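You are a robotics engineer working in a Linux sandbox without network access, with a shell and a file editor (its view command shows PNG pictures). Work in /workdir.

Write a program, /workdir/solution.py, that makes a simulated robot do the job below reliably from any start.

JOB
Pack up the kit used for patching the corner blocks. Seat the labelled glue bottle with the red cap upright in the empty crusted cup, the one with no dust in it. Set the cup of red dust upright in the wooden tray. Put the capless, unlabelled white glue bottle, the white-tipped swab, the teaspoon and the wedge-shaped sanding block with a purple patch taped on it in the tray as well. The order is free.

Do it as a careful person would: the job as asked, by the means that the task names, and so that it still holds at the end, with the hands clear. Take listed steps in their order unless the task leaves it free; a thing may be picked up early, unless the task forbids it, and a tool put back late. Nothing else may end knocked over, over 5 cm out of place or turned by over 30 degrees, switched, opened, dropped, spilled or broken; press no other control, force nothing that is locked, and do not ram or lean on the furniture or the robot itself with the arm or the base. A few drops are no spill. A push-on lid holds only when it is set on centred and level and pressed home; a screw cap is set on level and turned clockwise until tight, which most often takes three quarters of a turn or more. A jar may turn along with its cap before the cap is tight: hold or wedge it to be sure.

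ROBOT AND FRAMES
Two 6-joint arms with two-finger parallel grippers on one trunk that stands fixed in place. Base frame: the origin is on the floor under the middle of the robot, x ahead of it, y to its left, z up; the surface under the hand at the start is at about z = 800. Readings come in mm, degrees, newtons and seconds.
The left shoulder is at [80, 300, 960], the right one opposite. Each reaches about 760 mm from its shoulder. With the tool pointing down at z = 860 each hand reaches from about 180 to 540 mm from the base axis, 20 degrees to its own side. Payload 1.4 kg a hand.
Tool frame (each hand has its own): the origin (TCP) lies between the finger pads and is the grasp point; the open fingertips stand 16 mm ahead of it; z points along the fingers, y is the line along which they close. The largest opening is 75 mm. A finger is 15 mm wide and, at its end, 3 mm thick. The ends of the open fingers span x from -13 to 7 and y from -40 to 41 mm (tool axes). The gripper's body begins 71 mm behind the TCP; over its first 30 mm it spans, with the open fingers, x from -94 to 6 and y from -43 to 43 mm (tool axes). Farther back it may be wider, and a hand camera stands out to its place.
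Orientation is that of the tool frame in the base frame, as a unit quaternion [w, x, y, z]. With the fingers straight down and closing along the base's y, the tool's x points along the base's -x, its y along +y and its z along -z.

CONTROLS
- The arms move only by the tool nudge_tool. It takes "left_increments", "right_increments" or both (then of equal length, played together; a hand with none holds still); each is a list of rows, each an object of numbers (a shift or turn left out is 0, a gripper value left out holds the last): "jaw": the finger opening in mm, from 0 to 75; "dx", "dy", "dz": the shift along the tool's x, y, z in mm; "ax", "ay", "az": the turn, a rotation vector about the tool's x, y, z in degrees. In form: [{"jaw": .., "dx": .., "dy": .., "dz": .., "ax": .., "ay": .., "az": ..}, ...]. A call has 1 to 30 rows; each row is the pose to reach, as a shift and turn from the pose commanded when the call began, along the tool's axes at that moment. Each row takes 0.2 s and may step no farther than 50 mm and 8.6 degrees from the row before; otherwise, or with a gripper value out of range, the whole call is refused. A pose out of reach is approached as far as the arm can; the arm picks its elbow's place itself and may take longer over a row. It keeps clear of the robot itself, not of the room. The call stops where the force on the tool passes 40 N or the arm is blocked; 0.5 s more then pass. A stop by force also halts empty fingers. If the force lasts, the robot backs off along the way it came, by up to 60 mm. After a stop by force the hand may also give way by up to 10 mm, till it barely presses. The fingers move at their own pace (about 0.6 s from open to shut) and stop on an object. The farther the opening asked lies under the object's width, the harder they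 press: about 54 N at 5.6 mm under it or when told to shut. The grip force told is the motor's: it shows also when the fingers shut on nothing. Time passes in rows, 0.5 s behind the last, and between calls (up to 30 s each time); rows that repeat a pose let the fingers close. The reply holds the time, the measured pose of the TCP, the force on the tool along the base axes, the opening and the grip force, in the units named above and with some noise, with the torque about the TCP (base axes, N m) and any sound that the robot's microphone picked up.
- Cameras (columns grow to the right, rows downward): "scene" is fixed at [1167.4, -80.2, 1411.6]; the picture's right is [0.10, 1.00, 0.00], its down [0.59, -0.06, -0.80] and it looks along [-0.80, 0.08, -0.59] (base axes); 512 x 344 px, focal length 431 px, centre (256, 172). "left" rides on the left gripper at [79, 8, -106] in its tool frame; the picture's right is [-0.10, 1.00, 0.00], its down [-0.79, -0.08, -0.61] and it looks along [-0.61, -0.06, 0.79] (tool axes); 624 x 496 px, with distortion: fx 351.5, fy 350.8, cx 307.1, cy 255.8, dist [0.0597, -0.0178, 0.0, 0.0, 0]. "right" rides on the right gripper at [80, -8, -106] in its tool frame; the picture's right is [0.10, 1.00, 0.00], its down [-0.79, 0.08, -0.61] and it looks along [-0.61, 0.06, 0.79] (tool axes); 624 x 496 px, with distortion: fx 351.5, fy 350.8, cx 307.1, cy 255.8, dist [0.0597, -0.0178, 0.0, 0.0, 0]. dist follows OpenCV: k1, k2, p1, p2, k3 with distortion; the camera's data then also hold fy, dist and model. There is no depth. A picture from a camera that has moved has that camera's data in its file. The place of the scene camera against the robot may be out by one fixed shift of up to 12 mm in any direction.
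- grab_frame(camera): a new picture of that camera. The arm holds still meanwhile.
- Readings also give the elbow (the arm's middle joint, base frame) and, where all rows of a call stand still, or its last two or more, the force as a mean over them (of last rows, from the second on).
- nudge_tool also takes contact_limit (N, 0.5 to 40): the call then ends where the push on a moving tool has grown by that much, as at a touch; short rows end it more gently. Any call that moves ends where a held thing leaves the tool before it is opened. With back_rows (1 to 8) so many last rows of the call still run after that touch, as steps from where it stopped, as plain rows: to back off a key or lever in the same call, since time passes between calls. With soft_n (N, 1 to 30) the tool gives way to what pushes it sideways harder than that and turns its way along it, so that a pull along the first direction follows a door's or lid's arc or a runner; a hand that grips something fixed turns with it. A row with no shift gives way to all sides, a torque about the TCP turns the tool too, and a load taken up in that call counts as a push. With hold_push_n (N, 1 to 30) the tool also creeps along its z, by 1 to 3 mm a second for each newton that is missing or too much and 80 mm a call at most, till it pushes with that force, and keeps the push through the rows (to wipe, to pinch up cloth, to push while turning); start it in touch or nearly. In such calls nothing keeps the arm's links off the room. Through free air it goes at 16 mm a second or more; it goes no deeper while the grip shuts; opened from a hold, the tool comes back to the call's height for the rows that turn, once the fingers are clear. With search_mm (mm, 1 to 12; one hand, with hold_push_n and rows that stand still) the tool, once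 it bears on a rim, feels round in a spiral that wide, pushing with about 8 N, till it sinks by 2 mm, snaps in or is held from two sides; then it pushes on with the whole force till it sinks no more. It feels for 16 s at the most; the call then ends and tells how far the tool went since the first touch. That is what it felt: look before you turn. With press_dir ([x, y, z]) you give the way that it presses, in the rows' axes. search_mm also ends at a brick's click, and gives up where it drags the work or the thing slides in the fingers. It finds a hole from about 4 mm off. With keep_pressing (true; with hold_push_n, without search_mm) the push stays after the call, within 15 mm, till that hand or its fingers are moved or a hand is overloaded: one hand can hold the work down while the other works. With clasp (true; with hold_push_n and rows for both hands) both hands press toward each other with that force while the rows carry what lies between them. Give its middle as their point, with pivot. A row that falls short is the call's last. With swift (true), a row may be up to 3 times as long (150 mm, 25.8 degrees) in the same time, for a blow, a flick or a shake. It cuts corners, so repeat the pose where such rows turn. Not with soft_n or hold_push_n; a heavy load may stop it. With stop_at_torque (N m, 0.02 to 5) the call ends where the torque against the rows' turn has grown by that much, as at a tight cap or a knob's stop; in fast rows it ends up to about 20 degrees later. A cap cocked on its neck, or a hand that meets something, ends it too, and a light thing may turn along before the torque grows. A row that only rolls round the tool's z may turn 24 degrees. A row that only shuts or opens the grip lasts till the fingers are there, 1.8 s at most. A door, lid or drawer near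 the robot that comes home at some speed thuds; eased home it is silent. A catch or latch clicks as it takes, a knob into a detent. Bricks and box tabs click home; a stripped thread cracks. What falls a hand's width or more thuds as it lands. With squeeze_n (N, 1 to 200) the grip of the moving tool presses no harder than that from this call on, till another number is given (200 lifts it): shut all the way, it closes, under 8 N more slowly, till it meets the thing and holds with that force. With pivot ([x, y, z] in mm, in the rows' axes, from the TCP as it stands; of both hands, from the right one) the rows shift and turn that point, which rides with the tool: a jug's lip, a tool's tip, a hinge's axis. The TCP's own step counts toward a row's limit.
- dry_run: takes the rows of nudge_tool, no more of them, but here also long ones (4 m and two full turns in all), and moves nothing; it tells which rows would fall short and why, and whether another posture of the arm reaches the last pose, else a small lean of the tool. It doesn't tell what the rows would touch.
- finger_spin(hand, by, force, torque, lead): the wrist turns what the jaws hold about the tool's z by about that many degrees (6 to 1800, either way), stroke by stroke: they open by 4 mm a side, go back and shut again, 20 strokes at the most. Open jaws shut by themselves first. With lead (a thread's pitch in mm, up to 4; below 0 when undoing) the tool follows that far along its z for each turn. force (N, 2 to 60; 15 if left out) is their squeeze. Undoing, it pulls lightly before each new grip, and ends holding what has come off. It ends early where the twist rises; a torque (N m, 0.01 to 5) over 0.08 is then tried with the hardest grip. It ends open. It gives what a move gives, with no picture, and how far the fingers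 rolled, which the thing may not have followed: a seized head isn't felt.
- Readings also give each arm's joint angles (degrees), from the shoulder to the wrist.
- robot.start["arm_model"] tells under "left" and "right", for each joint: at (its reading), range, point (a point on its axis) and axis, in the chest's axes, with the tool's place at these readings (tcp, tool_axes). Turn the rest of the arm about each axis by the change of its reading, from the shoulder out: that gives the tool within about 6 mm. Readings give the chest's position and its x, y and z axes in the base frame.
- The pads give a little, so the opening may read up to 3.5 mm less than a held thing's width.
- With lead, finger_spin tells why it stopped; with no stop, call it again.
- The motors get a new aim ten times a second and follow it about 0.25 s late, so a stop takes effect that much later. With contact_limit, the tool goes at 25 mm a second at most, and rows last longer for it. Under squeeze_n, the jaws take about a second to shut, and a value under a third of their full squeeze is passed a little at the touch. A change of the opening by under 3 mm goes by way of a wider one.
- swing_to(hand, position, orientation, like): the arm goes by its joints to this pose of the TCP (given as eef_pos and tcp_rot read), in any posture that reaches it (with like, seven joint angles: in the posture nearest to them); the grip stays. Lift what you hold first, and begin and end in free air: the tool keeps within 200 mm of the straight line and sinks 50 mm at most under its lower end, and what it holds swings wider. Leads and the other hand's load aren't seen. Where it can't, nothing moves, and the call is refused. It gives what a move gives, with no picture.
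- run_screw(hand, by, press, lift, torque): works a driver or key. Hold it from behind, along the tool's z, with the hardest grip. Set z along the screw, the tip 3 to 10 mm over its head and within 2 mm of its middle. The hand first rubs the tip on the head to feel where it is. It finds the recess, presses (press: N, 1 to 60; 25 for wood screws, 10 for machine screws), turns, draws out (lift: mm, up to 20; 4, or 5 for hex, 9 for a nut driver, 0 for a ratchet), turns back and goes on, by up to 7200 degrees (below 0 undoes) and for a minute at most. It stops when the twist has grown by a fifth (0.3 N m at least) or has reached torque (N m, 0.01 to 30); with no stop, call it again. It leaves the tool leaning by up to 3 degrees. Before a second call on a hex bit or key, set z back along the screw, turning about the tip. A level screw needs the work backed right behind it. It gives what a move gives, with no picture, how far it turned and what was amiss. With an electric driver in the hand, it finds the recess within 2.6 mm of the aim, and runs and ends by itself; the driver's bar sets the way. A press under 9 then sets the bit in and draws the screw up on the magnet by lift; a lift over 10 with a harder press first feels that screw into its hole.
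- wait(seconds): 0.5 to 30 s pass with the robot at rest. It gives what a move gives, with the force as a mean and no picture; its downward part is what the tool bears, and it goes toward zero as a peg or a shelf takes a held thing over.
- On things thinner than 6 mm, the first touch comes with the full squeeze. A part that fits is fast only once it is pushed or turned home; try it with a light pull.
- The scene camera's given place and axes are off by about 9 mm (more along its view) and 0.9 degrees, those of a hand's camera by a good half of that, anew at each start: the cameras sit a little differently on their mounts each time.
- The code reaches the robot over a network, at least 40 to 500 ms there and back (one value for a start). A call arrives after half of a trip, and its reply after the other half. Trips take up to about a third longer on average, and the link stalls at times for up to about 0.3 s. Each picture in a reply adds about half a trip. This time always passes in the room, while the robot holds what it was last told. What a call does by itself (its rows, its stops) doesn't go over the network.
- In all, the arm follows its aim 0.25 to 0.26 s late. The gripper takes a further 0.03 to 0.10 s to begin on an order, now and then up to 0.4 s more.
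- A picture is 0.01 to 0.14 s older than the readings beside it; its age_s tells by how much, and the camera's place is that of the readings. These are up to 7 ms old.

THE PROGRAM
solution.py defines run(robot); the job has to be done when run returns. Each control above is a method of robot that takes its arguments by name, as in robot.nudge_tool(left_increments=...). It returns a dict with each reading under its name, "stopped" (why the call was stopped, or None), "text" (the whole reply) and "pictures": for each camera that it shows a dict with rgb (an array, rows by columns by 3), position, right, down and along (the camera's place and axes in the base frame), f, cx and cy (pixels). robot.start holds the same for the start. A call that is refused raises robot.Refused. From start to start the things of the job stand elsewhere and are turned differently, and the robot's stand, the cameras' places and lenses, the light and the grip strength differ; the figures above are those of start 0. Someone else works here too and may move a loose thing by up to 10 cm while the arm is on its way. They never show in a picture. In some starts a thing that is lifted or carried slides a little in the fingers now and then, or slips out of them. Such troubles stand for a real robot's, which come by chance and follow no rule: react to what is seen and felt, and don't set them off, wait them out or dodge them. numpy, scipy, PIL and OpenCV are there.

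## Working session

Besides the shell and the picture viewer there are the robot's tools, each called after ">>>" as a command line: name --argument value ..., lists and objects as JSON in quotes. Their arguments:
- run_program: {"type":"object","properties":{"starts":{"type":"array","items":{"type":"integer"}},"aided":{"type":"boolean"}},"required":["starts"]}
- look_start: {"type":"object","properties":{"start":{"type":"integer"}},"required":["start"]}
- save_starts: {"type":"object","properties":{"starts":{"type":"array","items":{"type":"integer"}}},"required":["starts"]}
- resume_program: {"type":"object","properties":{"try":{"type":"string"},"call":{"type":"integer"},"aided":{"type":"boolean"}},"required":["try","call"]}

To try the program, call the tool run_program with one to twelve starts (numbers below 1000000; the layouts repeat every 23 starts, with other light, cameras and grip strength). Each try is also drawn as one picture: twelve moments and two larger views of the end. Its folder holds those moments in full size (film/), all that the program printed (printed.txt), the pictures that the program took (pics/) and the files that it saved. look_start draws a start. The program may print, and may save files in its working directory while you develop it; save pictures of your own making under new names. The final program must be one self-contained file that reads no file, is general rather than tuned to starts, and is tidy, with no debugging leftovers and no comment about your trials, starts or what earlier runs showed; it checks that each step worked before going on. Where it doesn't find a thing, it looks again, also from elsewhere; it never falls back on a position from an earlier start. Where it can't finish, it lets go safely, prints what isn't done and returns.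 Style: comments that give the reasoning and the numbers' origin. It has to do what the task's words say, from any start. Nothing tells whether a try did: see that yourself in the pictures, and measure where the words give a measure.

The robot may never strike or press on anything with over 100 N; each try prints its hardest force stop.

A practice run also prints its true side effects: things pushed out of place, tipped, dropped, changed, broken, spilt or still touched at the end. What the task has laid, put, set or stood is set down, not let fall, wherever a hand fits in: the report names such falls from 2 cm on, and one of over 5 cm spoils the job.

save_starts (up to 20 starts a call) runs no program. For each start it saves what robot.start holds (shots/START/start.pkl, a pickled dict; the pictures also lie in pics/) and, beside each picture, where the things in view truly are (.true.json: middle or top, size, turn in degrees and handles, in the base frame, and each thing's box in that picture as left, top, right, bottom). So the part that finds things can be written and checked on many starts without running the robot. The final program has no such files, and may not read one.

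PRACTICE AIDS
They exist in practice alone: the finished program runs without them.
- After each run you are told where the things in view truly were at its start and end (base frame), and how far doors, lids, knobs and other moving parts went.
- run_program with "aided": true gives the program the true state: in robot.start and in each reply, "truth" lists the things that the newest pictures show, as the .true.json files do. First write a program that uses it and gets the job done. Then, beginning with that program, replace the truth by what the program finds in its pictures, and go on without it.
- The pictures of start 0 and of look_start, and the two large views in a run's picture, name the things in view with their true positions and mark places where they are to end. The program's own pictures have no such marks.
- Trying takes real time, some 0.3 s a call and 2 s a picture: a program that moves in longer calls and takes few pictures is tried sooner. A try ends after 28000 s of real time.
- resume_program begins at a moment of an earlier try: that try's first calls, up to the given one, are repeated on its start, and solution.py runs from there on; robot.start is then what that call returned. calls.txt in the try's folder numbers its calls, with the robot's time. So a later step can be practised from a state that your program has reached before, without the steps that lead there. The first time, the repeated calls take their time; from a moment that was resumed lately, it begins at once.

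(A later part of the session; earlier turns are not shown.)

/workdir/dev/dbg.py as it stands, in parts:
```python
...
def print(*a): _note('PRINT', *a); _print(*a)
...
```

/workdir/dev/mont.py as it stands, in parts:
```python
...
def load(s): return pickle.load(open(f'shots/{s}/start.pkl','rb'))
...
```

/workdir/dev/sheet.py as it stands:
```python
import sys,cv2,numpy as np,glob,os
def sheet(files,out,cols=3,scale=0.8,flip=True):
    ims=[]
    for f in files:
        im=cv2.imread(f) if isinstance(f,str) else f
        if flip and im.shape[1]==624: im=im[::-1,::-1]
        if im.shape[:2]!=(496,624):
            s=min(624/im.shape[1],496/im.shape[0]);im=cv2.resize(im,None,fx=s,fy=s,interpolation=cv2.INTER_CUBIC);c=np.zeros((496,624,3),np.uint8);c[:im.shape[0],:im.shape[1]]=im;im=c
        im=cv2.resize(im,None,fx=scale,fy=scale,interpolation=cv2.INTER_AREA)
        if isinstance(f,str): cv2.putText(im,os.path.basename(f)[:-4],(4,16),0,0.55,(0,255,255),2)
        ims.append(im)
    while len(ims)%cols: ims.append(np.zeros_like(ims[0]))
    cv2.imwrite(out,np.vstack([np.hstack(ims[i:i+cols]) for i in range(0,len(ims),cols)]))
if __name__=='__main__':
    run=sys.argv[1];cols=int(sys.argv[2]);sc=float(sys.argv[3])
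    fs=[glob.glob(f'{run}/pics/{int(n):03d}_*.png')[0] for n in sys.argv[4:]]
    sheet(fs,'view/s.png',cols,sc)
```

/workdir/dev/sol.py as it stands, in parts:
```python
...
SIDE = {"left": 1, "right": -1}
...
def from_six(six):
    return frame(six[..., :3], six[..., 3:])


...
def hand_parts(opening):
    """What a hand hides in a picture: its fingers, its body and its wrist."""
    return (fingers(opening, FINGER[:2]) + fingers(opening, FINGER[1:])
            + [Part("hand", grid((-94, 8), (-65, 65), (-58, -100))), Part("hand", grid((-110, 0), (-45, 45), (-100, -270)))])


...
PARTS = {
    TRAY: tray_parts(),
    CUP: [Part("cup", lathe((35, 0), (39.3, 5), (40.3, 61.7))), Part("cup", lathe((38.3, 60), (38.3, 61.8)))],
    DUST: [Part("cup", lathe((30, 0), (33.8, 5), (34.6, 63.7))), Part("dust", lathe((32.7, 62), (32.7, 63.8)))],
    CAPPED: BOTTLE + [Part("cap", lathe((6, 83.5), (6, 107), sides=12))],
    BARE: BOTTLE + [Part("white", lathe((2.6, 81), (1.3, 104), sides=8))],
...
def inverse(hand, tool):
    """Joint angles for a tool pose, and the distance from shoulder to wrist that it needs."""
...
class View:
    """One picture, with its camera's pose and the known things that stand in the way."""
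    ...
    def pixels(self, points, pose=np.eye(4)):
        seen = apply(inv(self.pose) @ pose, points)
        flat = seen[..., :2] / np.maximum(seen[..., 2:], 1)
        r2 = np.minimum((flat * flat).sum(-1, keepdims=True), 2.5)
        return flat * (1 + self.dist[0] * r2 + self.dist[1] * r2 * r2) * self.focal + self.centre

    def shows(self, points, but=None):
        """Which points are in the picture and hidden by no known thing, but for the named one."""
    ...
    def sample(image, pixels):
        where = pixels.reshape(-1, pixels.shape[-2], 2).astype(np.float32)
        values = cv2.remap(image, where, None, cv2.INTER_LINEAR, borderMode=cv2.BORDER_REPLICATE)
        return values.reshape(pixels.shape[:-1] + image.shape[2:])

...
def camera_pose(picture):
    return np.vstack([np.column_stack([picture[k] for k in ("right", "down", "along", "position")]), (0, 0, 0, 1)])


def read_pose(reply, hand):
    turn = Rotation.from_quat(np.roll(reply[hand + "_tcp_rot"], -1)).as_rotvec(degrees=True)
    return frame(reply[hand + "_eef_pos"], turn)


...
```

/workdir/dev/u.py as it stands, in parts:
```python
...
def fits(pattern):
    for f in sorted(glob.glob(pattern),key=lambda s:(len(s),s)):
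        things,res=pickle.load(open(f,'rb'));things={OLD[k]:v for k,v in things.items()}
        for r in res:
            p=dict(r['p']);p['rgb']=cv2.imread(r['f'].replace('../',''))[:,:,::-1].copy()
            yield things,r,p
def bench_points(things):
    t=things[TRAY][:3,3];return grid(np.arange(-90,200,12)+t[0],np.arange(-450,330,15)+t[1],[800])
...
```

```bash
cd /workdir; ls runs/007_start21 | head -8; cut -c1-190 runs/007_start21/notes.txt | head -120
```

```text
calls.txt
film
film.png
log.pkl
notes.txt
o005.jpg
o007.jpg
o009.jpg
  1   glide l [398. 303. 975.] err [-1.   0.3 -0.1] lag [-0.  -0.2 -0.7  0.4 -0.  -0. ] Fz -3.6 op 75.1
  2   glide r [ 331. -533.  977.] err [-0.6  0.5  4.6] lag [-0.1  0.4  0.1 -0.3  0.1 -0.1] Fz -2.8 op 75.1
  3   glide l [ 174.  545. 1030.] err [-0.1 -0.9  0.2] lag [ 0.1 -0.6  0.5 -0.5 -0.  -0.3] Fz 4.0 op 75.1
  4   glide r [ 174. -545. 1030.] err [ 0.6 -1.5 -0.4] lag [-0.4 -0.9  0.6 -0.1  0.   0.2] Fz 3.4 op 75.1
  5   stand tray [430.   9. 800.]
  5   stand empty cup [601. -95. 800.]
  5   stand dust cup [576. 161. 800.]
  5   stand labelled bottle [ 523. -293.  800.]
  5   stand capless bottle [431. 208. 800.]
  5   stand sanding block [516. 301. 800.]
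  5   stand swab [ 435. -165.  800.]
  5   stand teaspoon [ 423. -291.  800.]
  5 look s corr 10.4 0.1 T0.67 C0.51 D0.57/25 L0.66/17 B0.63/28 K0.53/27 W0.67/22 S0.57/16
  6   glide r [ 332. -204.  990.] err [ 0.2 -0.3 -0.8] lag [ 0.4 -0.7  0.4 -0.2 -0.1  0.3] Fz 1.5 op 75.1
  7 look r corr 2.2 4.7 T0.69/7 C0.59/6 D0.62/10 L0.61/4 K0.61/10 W0.81/5 S0.59/2
  7 PICK r swab 0.1 along=0 height=0 tilt=19 opening=36 roll=8 pitch=-1 turn=37 over=-1 rise=68 retreat=14 u=-47 v=0 heading=1 flip=-0 up=70 back=26
  8   glide r [ 399. -165.  887.] err [-1.2 -2.  -3. ] lag [ 0.4  0.4  0.3 -0.4 -0.3 -0.1] Fz 0.8 op 75.1
  9 look r corr 1.8 0.3 T0.70/7 C0.55/6 L0.53/3 K0.72/9 W0.81/5 S0.63/3
 10   grip 36 -> 36.0 0.1
 11   glide r [ 414. -159.  842.] err [-1.9  0.2 -2.2] lag [-0.   0.6  0.2 -0.3  0.1  0.4] Fz 1.9 op 36.0
 12 look r corr 1.5 0.2 W0.78/5
 13   glide r [ 423. -156.  818.] err [-0.4 -1.4 -0.5] lag [-0.1  0.8 -0.9 -0.1 -0.1  0. ] Fz 2.5 op 36.0
 16   settle r [ 423. -156.  818.] err [-1.6 -1.7 -0.3] lag [-0.  -0.5 -0.   0.6  0.2 -0.1] Fz -3.2 op 36.0
 17 look r corr 2.4 0.3 W0.76/6
 18   grip 0 -> 3.4 24.6
 19   glide r [ 399. -166.  888.] err [-1.5 -0.9 -0. ] lag [-0.  -0.4 -0.9  0.4  0.1 -0. ] Fz -3.7 op 3.4
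 20 look r corr 1.8 0.4 T0.67/8 L0.49/2 K0.71/11 W*0.90/5(dz1 tilt 3 vs 10) S0.60/4
 20 REST r swab 0.0 roll=8 pitch=1 turn=43 over=-0 rise=70 retreat=16 u=-47 v=0
 21   glide r [382.  13. 895.] err [-0.3 -0.3 -1.2] lag [ 0.2  0.8 -0.9  0.5  0.4 -0.2] Fz -1.5 op 3.1
 22 look r corr 2.2 0.9 T0.54/8 D0.67/11 K0.62/12 W*0.60/10(dz1 tilt 9 vs 18)
 23   glide r [383.  14. 836.] err [-2.2 -0.7 -1.7] lag [-0.3  0.9 -0.3 -0.   0.4 -0.5] Fz 2.4 op 3.4
 24 look r corr 0.0 0.0 
 27   settle r [383.  14. 834.] err [1.7 0.4 0.9] lag [-0.2  0.6 -0.7  0.4 -0.1  0.3] Fz 2.0 op 3.4
 28   glide r [383.  14. 821.] err [-0.6  0.5  3.3] lag [-0.1  1.4 -0.  -0.1  0.3 -0.2] Fz 3.4 op 3.4
 29 look r corr 0.0 0.0 
 30   grip 15 -> 15.3 0.0
 30   stand swab [378.  18. 808.]
 31   glide r [379.  -2. 895.] err [ 0.3 -0.5 -0.4] lag [-0.1 -0.8 -0.4  0.2  0.1 -0.1] Fz -0.1 op 15.3
 32   grip 75 -> 74.5 0.0
 33 look r corr 0.0 0.0 
 34   glide r [ 306. -285.  990.] err [-0.4 -0.4 -0.2] lag [-0.2 -0.3  0.   0.6 -0.2  0.4] Fz 2.9 op 74.5
 35 look r corr 1.7 0.5 T0.67/8 D0.63/11 L0.52/3 W0.00/16 S0.61/4
 35 PICK r teaspoon 0.1 along=4 height=2 tilt=19 opening=35 roll=1 pitch=-0 turn=-7 over=-1 rise=68 retreat=17 u=-24 v=15 heading=7 flip=-1 up=72 back=23
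 36   glide r [ 397. -266.  891.] err [-2.3 -0.7 -0.9] lag [ 0.1  0.5  0.7 -0.9 -0.3  0.3] Fz 2.3 op 74.5
 37 look r corr 3.6 0.4 L0.56/3 S0.55/4
 38   grip 35 -> 35.7 0.0
 39   glide r [ 410. -275.  844.] err [-1.4 -0.7 -2. ] lag [-0.1  0.4  0.5 -0.6  0.4 -0.2] Fz 2.4 op 35.7
 40   stand teaspoon [ 416. -280.  800.]
 40 look r corr 0.0 0.0 S0.38/5
 41   glide r [ 396. -267.  889.] err [-1.3  0.8 -1.6] lag [ 0.  -0.7 -0.9  0.6 -0.2  0. ] Fz -2.6 op 35.7
 41 PICK r teaspoon 0.1 along=6 height=2 tilt=21 opening=36 roll=-1 pitch=-0 turn=-14 over=-0 rise=70 retreat=16 u=-24 v=15 heading=-5 flip=-1 up=67 back=24
 42   glide r [ 398. -267.  887.] err [-1.2 -0.1 -1.2] lag [-0.2 -0.1  0.  -0.  -0.3  0.2] Fz -0.9 op 74.5
 43 look r corr 1.7 0.2 L0.56/4 S0.56/7
 44   grip 36 -> 35.7 0.0
 45   glide r [ 413. -277.  843.] err [-1.8  0.1 -1. ] lag [-0.3  0.8  0.3 -0.4  0.3 -0.2] Fz 4.1 op 35.7
 46   stand teaspoon [ 416. -281.  800.]
 46 look r corr 0.0 0.0 S0.38/6
 47   glide r [ 399. -268.  886.] err [-1.   0.1 -0.7] lag [ 0.2 -0.6 -0.7  0.4 -0.4  0.4] Fz -1.7 op 35.7
 47 PICK r teaspoon 0.1 along=6 height=2 tilt=20 opening=35 roll=3 pitch=0 turn=-6 over=-1 rise=70 retreat=18 u=-25 v=15 heading=-1 flip=-0 up=70 back=26
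 48   glide r [ 397. -267.  890.] err [-1.2  1.1 -0.2] lag [ 0.1 -0.4 -0.7  0.5  0.1  0.1] Fz -2.6 op 74.5
 49 look r corr 1.6 0.5 L0.53/3 S0.56/5
 50   grip 35 -> 35.7 0.0
 51   glide r [ 410. -276.  844.] err [-1.6 -0.2 -2.5] lag [-0.1  0.5  0.3 -0.2  0.1  0. ] Fz 2.8 op 35.7
 52   stand teaspoon [ 416. -280.  800.]
 52 look r corr 0.0 0.0 S0.38/5
 53   glide r [ 395. -266.  888.] err [-0.9 -0.8 -1.3] lag [ 0.3 -0.8 -0.6  0.3 -0.3  0.4] Fz -4.0 op 35.7
 53 PICK r teaspoon 0.1 along=5 height=2 tilt=20 opening=36 roll=1 pitch=-0 turn=-9 over=-1 rise=69 retreat=14 u=-24 v=15 heading=-7 flip=-1 up=67 back=24
 54   glide r [ 398. -266.  887.] err [-1.6 -1.  -2.4] lag [-0.1  0.3 -0.5  0.1 -0.1  0.5] Fz -0.1 op 74.5
 55 look r corr 2.4 0.3 L0.54/4 S0.55/3
 56   grip 36 -> 35.7 0.0
 57   glide r [ 409. -274.  843.] err [-1.  -1.1 -1.8] lag [-0.1  0.4  0.6 -0.6  0.4 -0.2] Fz 1.6 op 35.7
 58   stand teaspoon [ 417. -280.  800.]
 58 look r corr 0.0 0.0 S0.38/6
 59   glide r [ 395. -267.  885.] err [-1.3 -0.2  0.3] lag [ 0.2 -0.4 -0.8  0.3 -0.3  0.3] Fz -2.5 op 35.7
 59 PRINT the teaspoon could not be picked up
 60   glide r [ 406. -287.  990.] err [-0.9 -1.7 -2.5] lag [-0.   0.7 -0.8  0.4  0.5 -0.2] Fz -4.1 op 74.5
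 61 look r corr 1.6 0.6 C0.63/7 L0.60/4 S0.67/2
 61 PICK r labelled bottle 0.0 along=-0 height=92 tilt=40 opening=50 roll=0 pitch=-0 turn=4 over=0 rise=70 retreat=14 u=-0 v=-0 heading=-2 flip=0 up=71 back=26
 62   glide r [ 491. -283.  963.] err [-0.4  0.8 -1.9] lag [-0.1  0.7  0.2 -0.3  0.   0.1] Fz 2.8 op 74.5
 63 look r corr 2.3 0.5 C0.54/7 L0.59/4
 64   grip 50 -> 49.6 0.0
 65   glide r [ 508. -283.  917.] err [-2.1  0.3 -2.3] lag [-0.3  0.7  0.1 -0.4  0.5 -0.3] Fz 0.8 op 49.6
 66 look r corr 2.8 0.2 C0.51/7 L0.54/4
 67   glide r [ 517. -283.  892.] err [-2.   0.3 -2.4] lag [-0.4  0.7  0.1 -0.3  0.6 -0.3] Fz 2.8 op 49.6
 70   settle r [ 517. -283.  892.] err [-2.8 -0.4 -0.6] lag [ 0.2 -0.7  0.4 -0.4 -0.2  0.3] Fz -1.4 op 49.6
 71   stand labelled bottle [ 513. -281.  800.]
 71 look r corr 0.7 0.2 C0.53/7 L0.38/1
 72   grip 0 -> 11.9 18.5
 73   glide r [ 488. -282.  963.] err [-3.   0.1 -2.3] lag [ 0.1 -0.2 -1.5  0.7  0.2  0.2] Fz -2.4 op 11.9
 74 look r corr 1.2 0.4 C0.55/6 L*0.33/2(dz0 tilt 0 vs 2)
 74 REST r labelled bottle 0.0 roll=-0 pitch=-0 turn=-0 over=-1 rise=70 retreat=15 u=-0 v=-0
 75   glide r [591. -86. 965.] err [-1.2 -0.7 -1.7] lag [ 0.2  0.5 -0.3 -0.3  0.2 -0.2] Fz -2.3 op 11.9
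 76 look r corr 3.4 0.2 C0.51/6 L*0.32/6(dz-3 tilt 1 vs 1)
 77   glide r [592. -86. 908.] err [-2.  -0.1 -0.5] lag [ 0.   0.8  0.4 -0.8  0.   0.1] Fz 1.2 op 11.9
 78 look r corr 0.8 0.4 C0.52/5 L*0.35/6(dz-3 tilt 1 vs 1)
 81   settle r [592. -85. 906.] err [-0.9 -2.8 -4.8] lag [ 0.  -1.1 -1.1  0.6 -0.4  0. ] Fz -2.6 op 11.9
 82   glide r [592. -85. 893.] err [-1.3  0.7  0.6] lag [ 0.1  0.7 -0.  -0.1 -0.3  0.4] Fz 2.8 op 11.9
 83 look r corr 1.1 0.2 C0.50/5 L*0.26/5(dz-2 tilt 0 vs 1)
 84   grip 23 -> 22.8 0.1
 84   stand labelled bottle [589. -83. 803.]
 85   glide r [576. -89. 963.] err [-0.5 -1.2 -1.7] lag [ 0.2 -0.3 -1.5  1.1 -0.1  0.2] Fz -4.0 op 22.8
 86   grip 75 -> 75.1 0.0
 87 look r corr 1.3 0.1 C0.39/5 L0.48/6
 89   glide r [ 174. -545. 1030.] err [-0.4 -0.3 -0.3] lag [-0.1  0.8  0.2 -0.3  0.1  0.1] Fz 0.9 op 75.1
 90   glide l [393. 312. 990.] err [ 1.5  1.7 -0.3] lag [-0.5  0.4 -0.2 -0.3  0.5 -0.1] Fz -0.1 op 75.1
 91 look l corr 7.5 1.6 D0.61/8 B0.63/7 K0.63/10
 91 PICK l sanding block 0.1 along=0 height=22 tilt=22 opening=59 roll=-0 pitch=-1 turn=-27 over=-1 rise=73 retreat=16 u=24 v=-42 heading=-4 flip=-1 up=70 back=22
 92   glide l [499. 335. 892.] err [-0.9 -0.1 -0.7] lag [ 0.1  0.5 -0.4  0.1 -0.1  0.1] Fz -1.5 op 75.1
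 93 look l corr 11.9 1.5 T0.74/4 D0.59/5 B0.73/7 K0.68/8
 94   grip 59 -> 59.2 0.0
 95   glide l [499. 322. 847.] err [-1.9  2.2 -3.1] lag [-0.4  0.6  0.1 -0.1 -0.3 -0.5] Fz 1.6 op 59.2
 96 look l corr 1.4 0.3 K0.51/8
 97   glide l [501. 315. 822.] err [-1.9 -0.1 -1.4] lag [-0.2  0.6  0.3 -0.5  0.4 -0.5] Fz 1.4 op 59.2
100   settle l [501. 315. 822.] err [-0.1 -0.5 -1.6] lag [-0.2  0.6  0.4 -0.2  0.5  0. ] Fz 0.4 op 59.2
101 look l corr 0.8 0.0 K0.44/8
102   grip 0 -> 30.6 16.2
103   glide l [495. 336. 892.] err [-2.6  0.  -1.7] lag [ 0.2 -0.7 -0.9  0.2 -0.1  0.3] Fz -2.2 op 30.6
104 look l corr 1.2 0.7 D0.59/4 B0.68/6 K*0.33/5(dz-1 tilt 1 vs 1)
104 REST l sanding block 0.0 roll=1 pitch=0 turn=-29 over=-1 rise=71 retreat=15 u=24 v=-43
105   glide l [447. -26. 901.] err [-2.4  0.8 -2. ] lag [-0.1  0.3 -0.1 -0.2  0.3 -0. ] Fz -1.8 op 30.6
```

```bash
cd /workdir && cat > dev/os.py.tmp <<'E'
E
rm dev/os.py.tmp; cat > dev/show.py <<'E'
import sys,glob,os,cv2
sys.path.insert(0,'/workdir/dev')
from sheet import sheet
# show.py RUN cols scale n n n ...   (n: overlay of that call; rN: raw picture)
run=sys.argv[1];run=run if os.path.isdir(run) else glob.glob(f'/workdir/runs/{run}*')[0]
fs=[]
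for n in sys.argv[4:]:
    f=glob.glob(f'{run}/o{int(n):03d}.jpg') if n[0]!='r' else []
    fs.append((f or glob.glob(f'{run}/pics/{int(n.lstrip("r"))+1:03d}_*.png'))[0])
sheet(fs,'/workdir/view/s.png',int(sys.argv[2]),float(sys.argv[3]))
E
python3 dev/show.py 007 4 0.75 17 20 22 29 33 40 71 76 83 101 104 $(grep ' look ' runs/007_start21/notes.txt | awk '$1>104{print $1}' | sed -n '2p;5p;7p;22p;27p'); cut -c1-150 runs/007_start21/notes.txt | sed -n '121,200p' | grep -v glide
```

```text
106 look l corr 9.4 1.3 T0.61/2 C0.49/1 K*0.33/2(dz-1 tilt 2 vs 2) W0.71/2 S0.57/3
108 look l corr 1.6 0.2 T0.67/2 K*0.33/2(dz-1 tilt 1 vs 1) W0.71/2 S0.53/3
111   settle l [446. -24. 840.] err [-1. -0.  1.] lag [-0.1 -1.1 -0.3 -0.  -0.3  0.2] Fz -2.9 op 30.6
113 look l corr 1.0 0.3 K*0.32/2(dz-1 tilt 1 vs 0) W0.70/3 S0.52/2
114   grip 42 -> 41.5 0.1
114   stand sanding block [444. -23. 808.]
116   grip 75 -> 74.5 0.1
117 look l corr 2.4 0.6 T0.66/2 C0.52/1 K0.65/2 S0.60/3
119 look l corr 2.2 0.5 T0.70/2 D0.49/2 B0.59/2 K0.70/2
119 PICK l capless bottle 0.4 along=0 height=44 tilt=35 opening=60 roll=0 pitch=1 turn=43 over=0 rise=75 retreat=13 u=46 v=-1 heading=10 flip=-1 up=71
121 look l corr 2.7 0.7 T0.77/2 C0.31/1 D0.50/2 L0.41/2 B0.48/3
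122   grip 60 -> 59.5 0.0
124 look l corr 0.6 0.1 C0.42/1 D0.46/1 B0.24/3
125 PICK l capless bottle 0.4 along=0 height=44 tilt=37 opening=60 roll=0 pitch=0 turn=55 over=0 rise=73 retreat=11 u=45 v=-3 heading=15 flip=-1 up=70
127 look l corr 1.7 0.3 T0.78/2 C0.40/1 D0.55/2 B0.46/3
128   grip 60 -> 59.5 0.1
130 look l corr 1.0 0.3 D0.55/1 B0.22/3
131 PICK l capless bottle 0.3 along=0 height=44 tilt=38 opening=60 roll=-0 pitch=0 turn=40 over=0 rise=67 retreat=14 u=50 v=-2 heading=1 flip=-1 up=69
133 look l corr 0.4 0.1 T0.75/2 C0.42/1 D0.43/1 L0.40/2 B0.46/3 K0.64/2
134   grip 60 -> 60.5 0.1
136 look l corr 0.9 0.2 T0.76/2 C0.40/1 D0.35/2 L0.29/1 B0.18/3
137 PICK l capless bottle 0.3 along=0 height=44 tilt=36 opening=62 roll=-0 pitch=-0 turn=46 over=0 rise=74 retreat=18 u=48 v=-2 heading=12 flip=0 up=7
139 look l corr 1.2 0.3 T0.77/2 C0.37/1 D0.53/2 L0.46/1 B0.48/3
140   grip 62 -> 61.5 0.1
142 look l corr 1.1 0.4 C0.36/1 D0.51/1 B0.22/3
143 PRINT the capless bottle could not be picked up
145 look l corr 1.3 0.4 T0.73/2 C0.55/1 D0.64/2 L0.52/1 B0.54/3 K0.62/1
145 PICK l dust cup 0.7 along=-2 height=59 tilt=46 opening=26 roll=-0 pitch=-0 turn=-41 over=-0 rise=69 retreat=17 u=31 v=50 heading=2 flip=-0 up=68 b
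147 look l corr 3.6 0.4 C0.43/1 D0.53/2 L0.50/1
148   grip 26 -> 26.5 0.0
150 look l corr 0.7 0.1 C0.33/1 D0.50/2
151   settle l [549. 149. 859.] err [-0.3 -0.9  0.5] lag [ 0.1  0.9 -0.8 -0.  -0.2  0.4] Fz 1.5 op 26.5
152 look l corr 0.4 0.6 C0.41/2 D0.48/2
153   grip 0 -> 5.4 28.6
155 look l corr 0.5 0.2 C0.44/2 D*0.48/6(dz-2 tilt 6 vs 3) L0.46/1
155 REST l dust cup 0.0 roll=-0 pitch=0 turn=12 over=0 rise=70 retreat=14 u=31 v=51
157 look l corr 0.8 0.7 T0.64/1 C0.40/2 D*0.46/3(dz-1 tilt 2 vs 4) L0.49/1 K0.58/1
159 look l corr 0.9 0.2 T0.56/1 C0.36/2 D*0.39/2(dz-0 tilt 1 vs 1) K0.48/1
161   settle l [439.  41. 878.] err [ 1.  -0.6 -0.5] lag [ 0.2 -0.9 -0.3 -0.7  0.1 -0. ] Fz -2.3 op 5.4
163 look l corr 0.5 0.2 T0.56/1 C0.30/2 D*0.41/2(dz-0 tilt 1 vs 2) K0.42/1
164   grip 14 -> 14.3 0.0
164   stand dust cup [453.  70. 808.]
166   grip 75 -> 74.5 0.0
167 look l corr 2.0 0.2 T0.62/1 C0.39/2 D0.43/5 L0.41/2 K0.62/1
169 look s corr 3.2 0.2 T0.65 C0.55 D0.59/4 L0.48/2 B0.65/2 K0.67/1 W0.45/4 S0.58/4
169 cpu 77 clock 328.1
```

View /workdir/view/s.png

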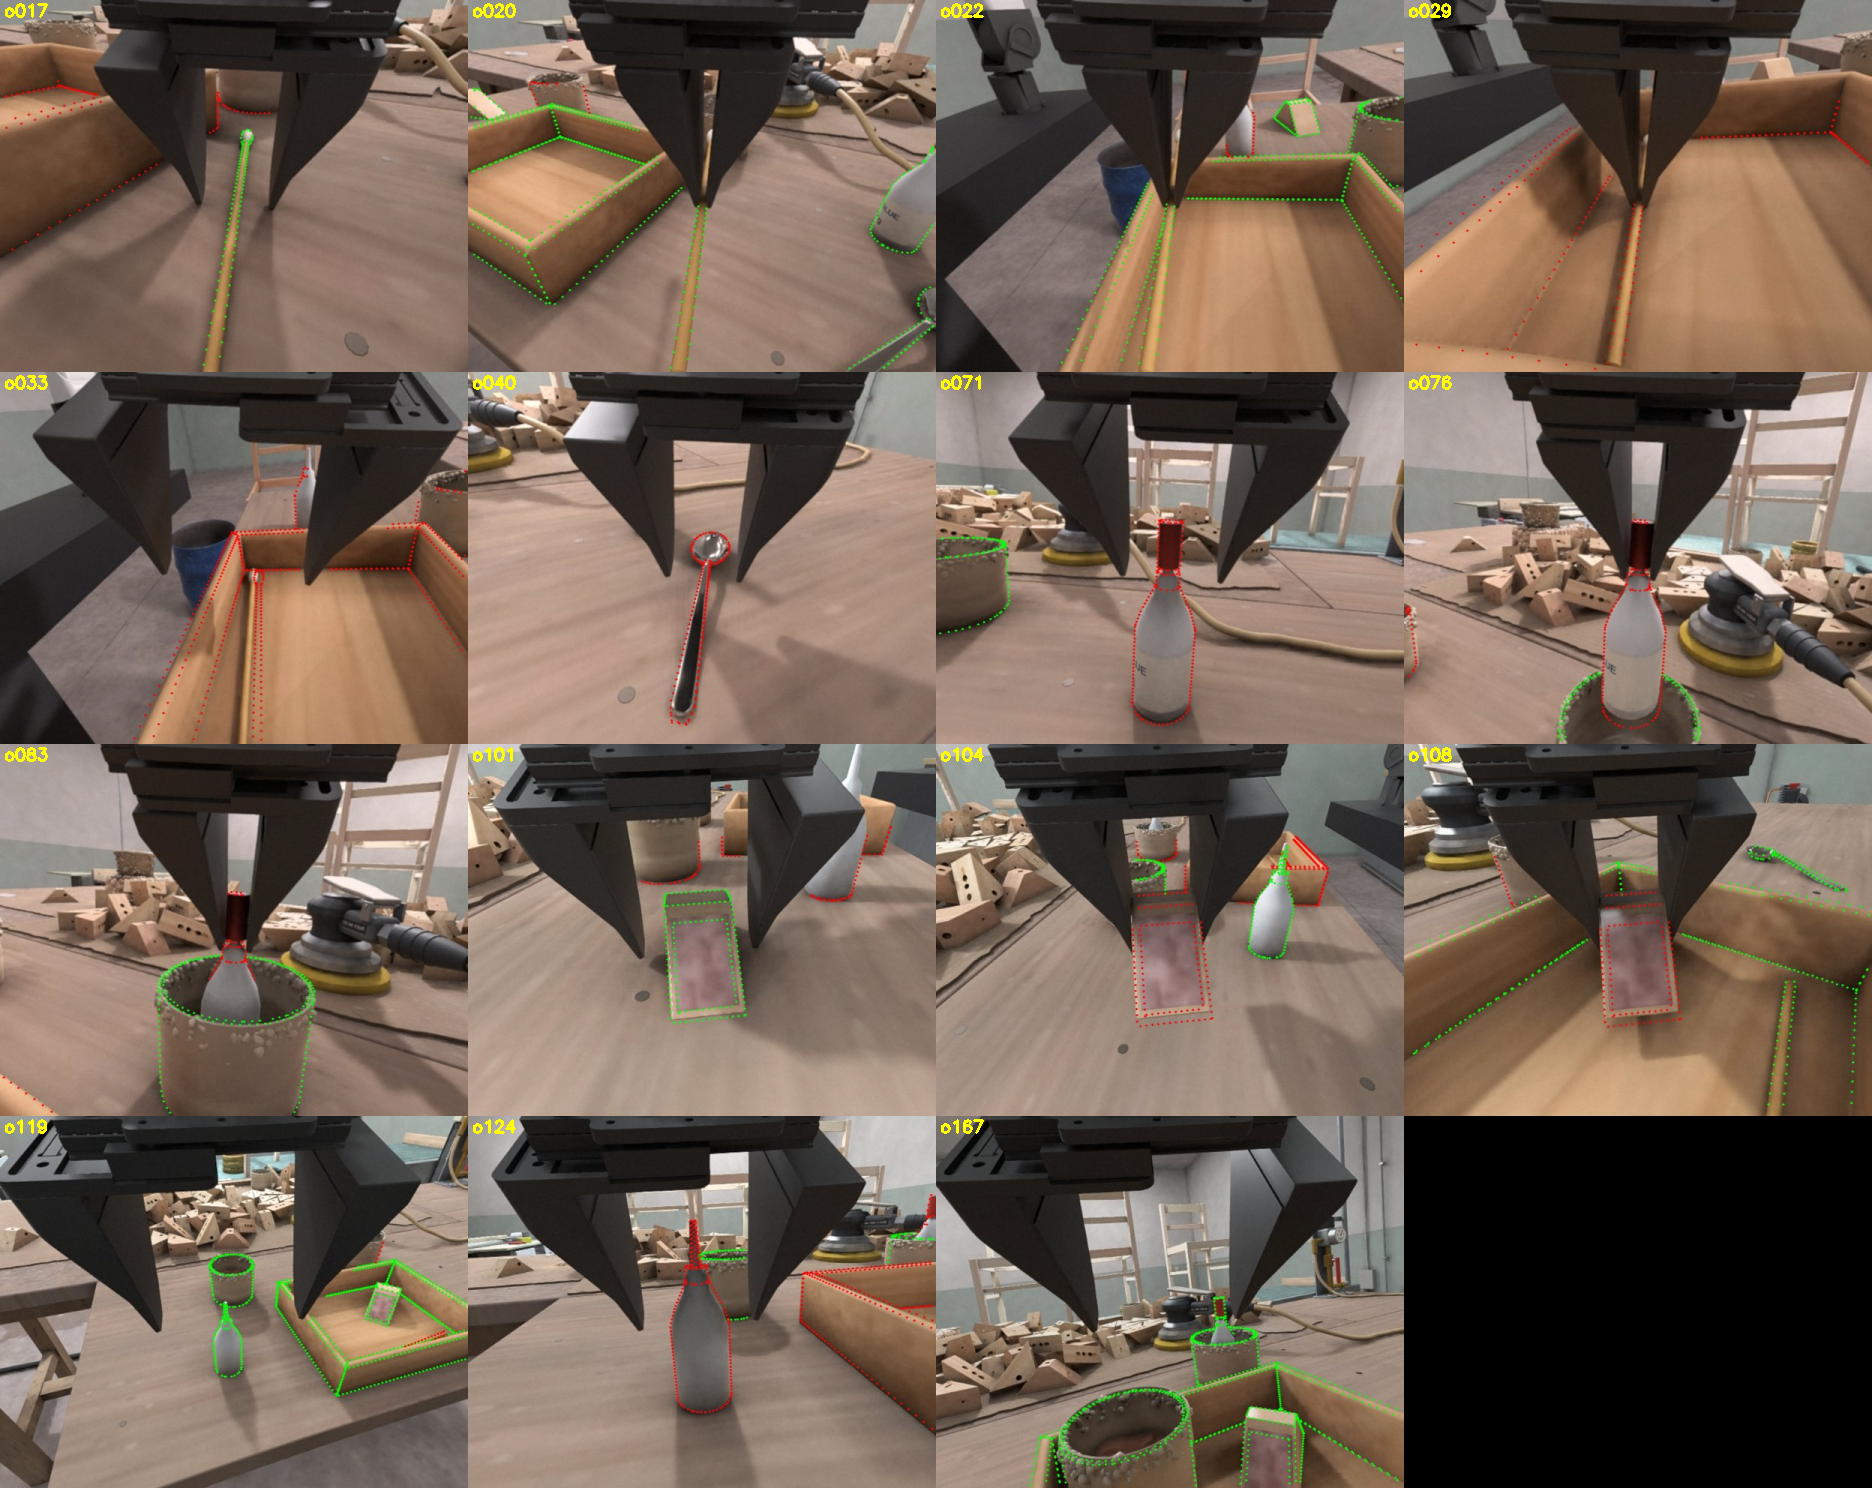

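```bash
cd /workdir && cat > dev/t_joint.py <<'E'
from u import *
log=pickle.load(open(sys.argv[1]+'/log.pkl','rb'))
aim={h:read_pose(log[0][2],h) for h in SIDE};last={h:inverse(h,aim[h])[0] for h in SIDE};rows=[]
for i,(name,k,r) in enumerate(log):
    if name=='grab_frame':
        c=k['camera']
        if c in SIDE:
            M=inv(read_pose(log[0][2],c))@camera_pose(log[0][2]['pictures'][c]);q=inverse(c,camera_pose(r['pictures'][c])@inv(M))[0]
            if len(sys.argv)>2 and int(sys.argv[2])<=i<=int(sys.argv[3]): print(i,'   pic drift',q-last[c])
    if name!='nudge_tool': continue
    for h in SIDE:
        if h+'_increments' in k:
            R=k[h+'_increments'];P=aim[h]@from_six(np.array([[x[a] for a in('dx','dy','dz','ax','ay','az')] for x in R]));Q=inverse(h,P)[0];q0=inverse(h,aim[h])[0];aim[h]=P[-1]
            q=inverse(h,read_pose(r,h))[0];d=Q[-1]-(Q[-4] if len(Q)>3 else q0)
            rows.append(np.r_[len(R),d,Q[-1]-q,q-last[h]])
            if len(sys.argv)>2 and int(sys.argv[2])<=i<=int(sys.argv[3]): print(i,len(R),'daim',Q[-1]-q0,'dq',q-last[h],'lag',Q[-1]-q)
            last[h]=q
A=np.array(rows)
for j in range(6):
    k=(A[:,0]>3)&(A[:,13+j]*np.sign(A[:,1+j])>1.5);p=k&(A[:,1+j]>.15);m=k&(A[:,1+j]<-.15)
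    print(j,'up',p.sum(),np.percentile(A[p,7+j],[10,50,90]),'down',m.sum(),np.percentile(A[m,7+j],[10,50,90]))
E
python3 dev/t_joint.py runs/007_start21 65 84; python3 dev/t_joint.py runs/007_start21 13 17 | head -5; python3 - <<'E'
import sys; sys.path.insert(0,'/workdir/dev')
from u import *
for run in ('006_start3','006_start14'):
  out={}
  for things,r,p in fits(f'/workdir/runs/{run}/fit.pkl'):
    v=View(p,{});v.pose=r['T'];v.blockers={n:(PARTS[n],T) for n,T in things.items()}
    if r['tool'] is not None: v.blockers['left']=(hand_parts(r['opening']),r['T']@inv(r['T0'])@r['tool'])
    B=bench_points(things);B=B[v.shows(B)]
    if len(B)>30: out.setdefault(r['cam'],[]).append(np.median(v.sample(v.colour,v.pixels(B)),0))
  for c in out: print(run,c,np.mean(out[c],0),np.std(out[c],0).round(3).tolist())
E
```

```text
65 6 daim [-0.68  6.18  2.68 -8.5   1.25 -1.08] dq [-0.34  5.82  2.32 -7.95  0.69 -0.58] lag [-0.33  0.73  0.1  -0.4   0.51 -0.35]
66    pic drift [ 0.01 -0.04 -0.17  0.25  0.06 -0.  ]
67 6 daim [-0.41  4.07  0.49 -4.52  0.33 -0.22] dq [-0.36  4.09  0.53 -4.64  0.22 -0.28] lag [-0.38  0.72  0.05 -0.29  0.62 -0.28]
68 2 daim [-0.16  0.   -0.93  0.    0.26  0.76] dq [-0.42  0.21 -0.3   0.08  0.69  0.18] lag [-0.12  0.51 -0.58 -0.37  0.19  0.29]
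69 2 daim [ 0.58 -1.44 -0.    0.   -0.98 -0.74] dq [ 0.25 -0.07 -0.5  -0.26 -0.44 -0.42] lag [ 0.22 -0.87 -0.07 -0.11 -0.34 -0.03]
70 2 daim [-0.   -0.18  1.03  0.65  0.    0.75] dq [ 0.04 -0.34  0.52  0.91 -0.13  0.4 ] lag [ 0.18 -0.71  0.44 -0.36 -0.21  0.32]
71    pic drift [-0.02 -0.17  0.07  0.04  0.01  0.07]
72 2 daim [-0.  0. -0. -0.  0. -0.] dq [ 0.01 -0.17  0.32 -0.25 -0.    0.  ] lag [ 0.17 -0.54  0.12 -0.11 -0.2   0.32]
73 11 daim [  0.18 -10.54  -3.97  13.23   0.54   0.18] dq [  0.23 -10.85  -2.37  12.46   0.18   0.26] lag [ 0.12 -0.23 -1.48  0.67  0.16  0.24]
74    pic drift [ 0.02 -0.09 -0.11  0.19  0.07 -0.01]
75 16 daim [ 19.25  36.18 -51.62  16.88   1.63  -2.2 ] dq [ 19.21  35.43 -52.77  17.8    1.63  -1.79] lag [ 0.17  0.52 -0.32 -0.26  0.16 -0.17]
76    pic drift [ 0.05 -0.07 -0.11  0.12  0.06  0.12]
77 9 daim [  0.26  -0.31  14.12 -13.91  -0.9    1.09] dq [  0.38  -0.58  13.44 -13.39  -0.76   0.82] lag [ 0.05  0.79  0.37 -0.78  0.02  0.1 ]
78    pic drift [ 0.08 -0.08 -0.02  0.11 -0.02  0.09]
79 2 daim [-0.38  0.    1.   -1.63  0.59 -0.72] dq [-0.22  0.38  0.79 -1.06  0.23 -0.38] lag [-0.11  0.41  0.58 -1.35  0.38 -0.24]
80 2 daim [ 0.4  -1.63  0.09 -0.47  0.    0.74] dq [ 0.22 -0.29  0.73 -1.28  0.3   0.24] lag [ 0.07 -0.93 -0.06 -0.54  0.08  0.25]
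81 2 daim [-0.4  -0.23 -1.06  1.72 -0.7  -0.74] dq [-0.34 -0.07 -0.06  0.62 -0.24 -0.49] lag [ 0.01 -1.1  -1.06  0.55 -0.39  0.  ]
82 4 daim [ 0.4   1.8   3.13 -3.36 -0.    0.74] dq [ 0.35 -0.03  2.1  -2.72 -0.13  0.37] lag [ 0.06  0.74 -0.04 -0.09 -0.26  0.37]
83    pic drift [ 0.05 -0.03 -0.1   0.17 -0.01  0.15]
84 2 daim [-0.  0.  0.  0.  0. -0.] dq [ 0.03 -0.01  0.09 -0.17 -0.37  0.26] lag [ 0.03  0.75 -0.13  0.08  0.1   0.12]
0 up 16 [0.03 0.19 0.36] down 16 [-0.46 -0.29 -0.07]
1 up 28 [0.35 0.54 0.85] down 20 [-0.91 -0.68 -0.34]
2 up 30 [-0.03  0.28  0.58] down 24 [-0.9  -0.53 -0.03]
3 up 27 [-0.24  0.31  0.65] down 36 [-0.7  -0.35 -0.01]
4 up 9 [0.25 0.46 0.58] down 7 [-0.27 -0.15 -0.06]
5 up 13 [0.09 0.32 0.41] down 15 [-0.63 -0.18 -0.03]
13 5 daim [-0.23  4.43 -1.6  -3.51 -0.64 -0.14] dq [-0.2   4.16 -0.55 -3.66 -0.37  0.22] lag [-0.06  0.84 -0.85 -0.12 -0.13  0.02]
14 2 daim [ 0.36  0.13 -0.35  0.74  0.7  -0.57] dq [ 0.15  0.37 -0.76  0.41  0.62 -0.34] lag [ 0.15  0.59 -0.44  0.21 -0.05 -0.2 ]
15 2 daim [-0.   -1.54  1.35 -0.74 -0.7   0.74] dq [ 0.08 -0.15  0.34 -0.46 -0.58  0.32] lag [ 0.07 -0.79  0.57 -0.06 -0.17  0.21]
16 2 daim [-0.4  -0.09  0.07  0.74  0.7  -0.74] dq [-0.29 -0.43  0.67  0.08  0.3  -0.47] lag [-0.04 -0.46 -0.03  0.6   0.24 -0.06]
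17    pic drift [ 0.07 -0.08 -0.04  0.1   0.07  0.13]
006_start3 scene [4.86 0.27 0.05] [0.013000000268220901, 0.0010000000474974513, 0.0010000000474974513]
006_start3 right [5.03 0.27 0.01] [0.05000000074505806, 0.007000000216066837, 0.0020000000949949026]
006_start3 left [5.08 0.3  0.06] [0.03700000047683716, 0.004999999888241291, 0.0020000000949949026]
006_start14 scene [5.22 0.26 0.03] [0.004000000189989805, 0.0010000000474974513, 0.0]
006_start14 right [5.13 0.19 0.03] [0.04100000113248825, 0.004000000189989805, 0.0010000000474974513]
006_start14 left [5.06 0.24 0.05] [0.023000000044703484, 0.007000000216066837, 0.003000000026077032]
```

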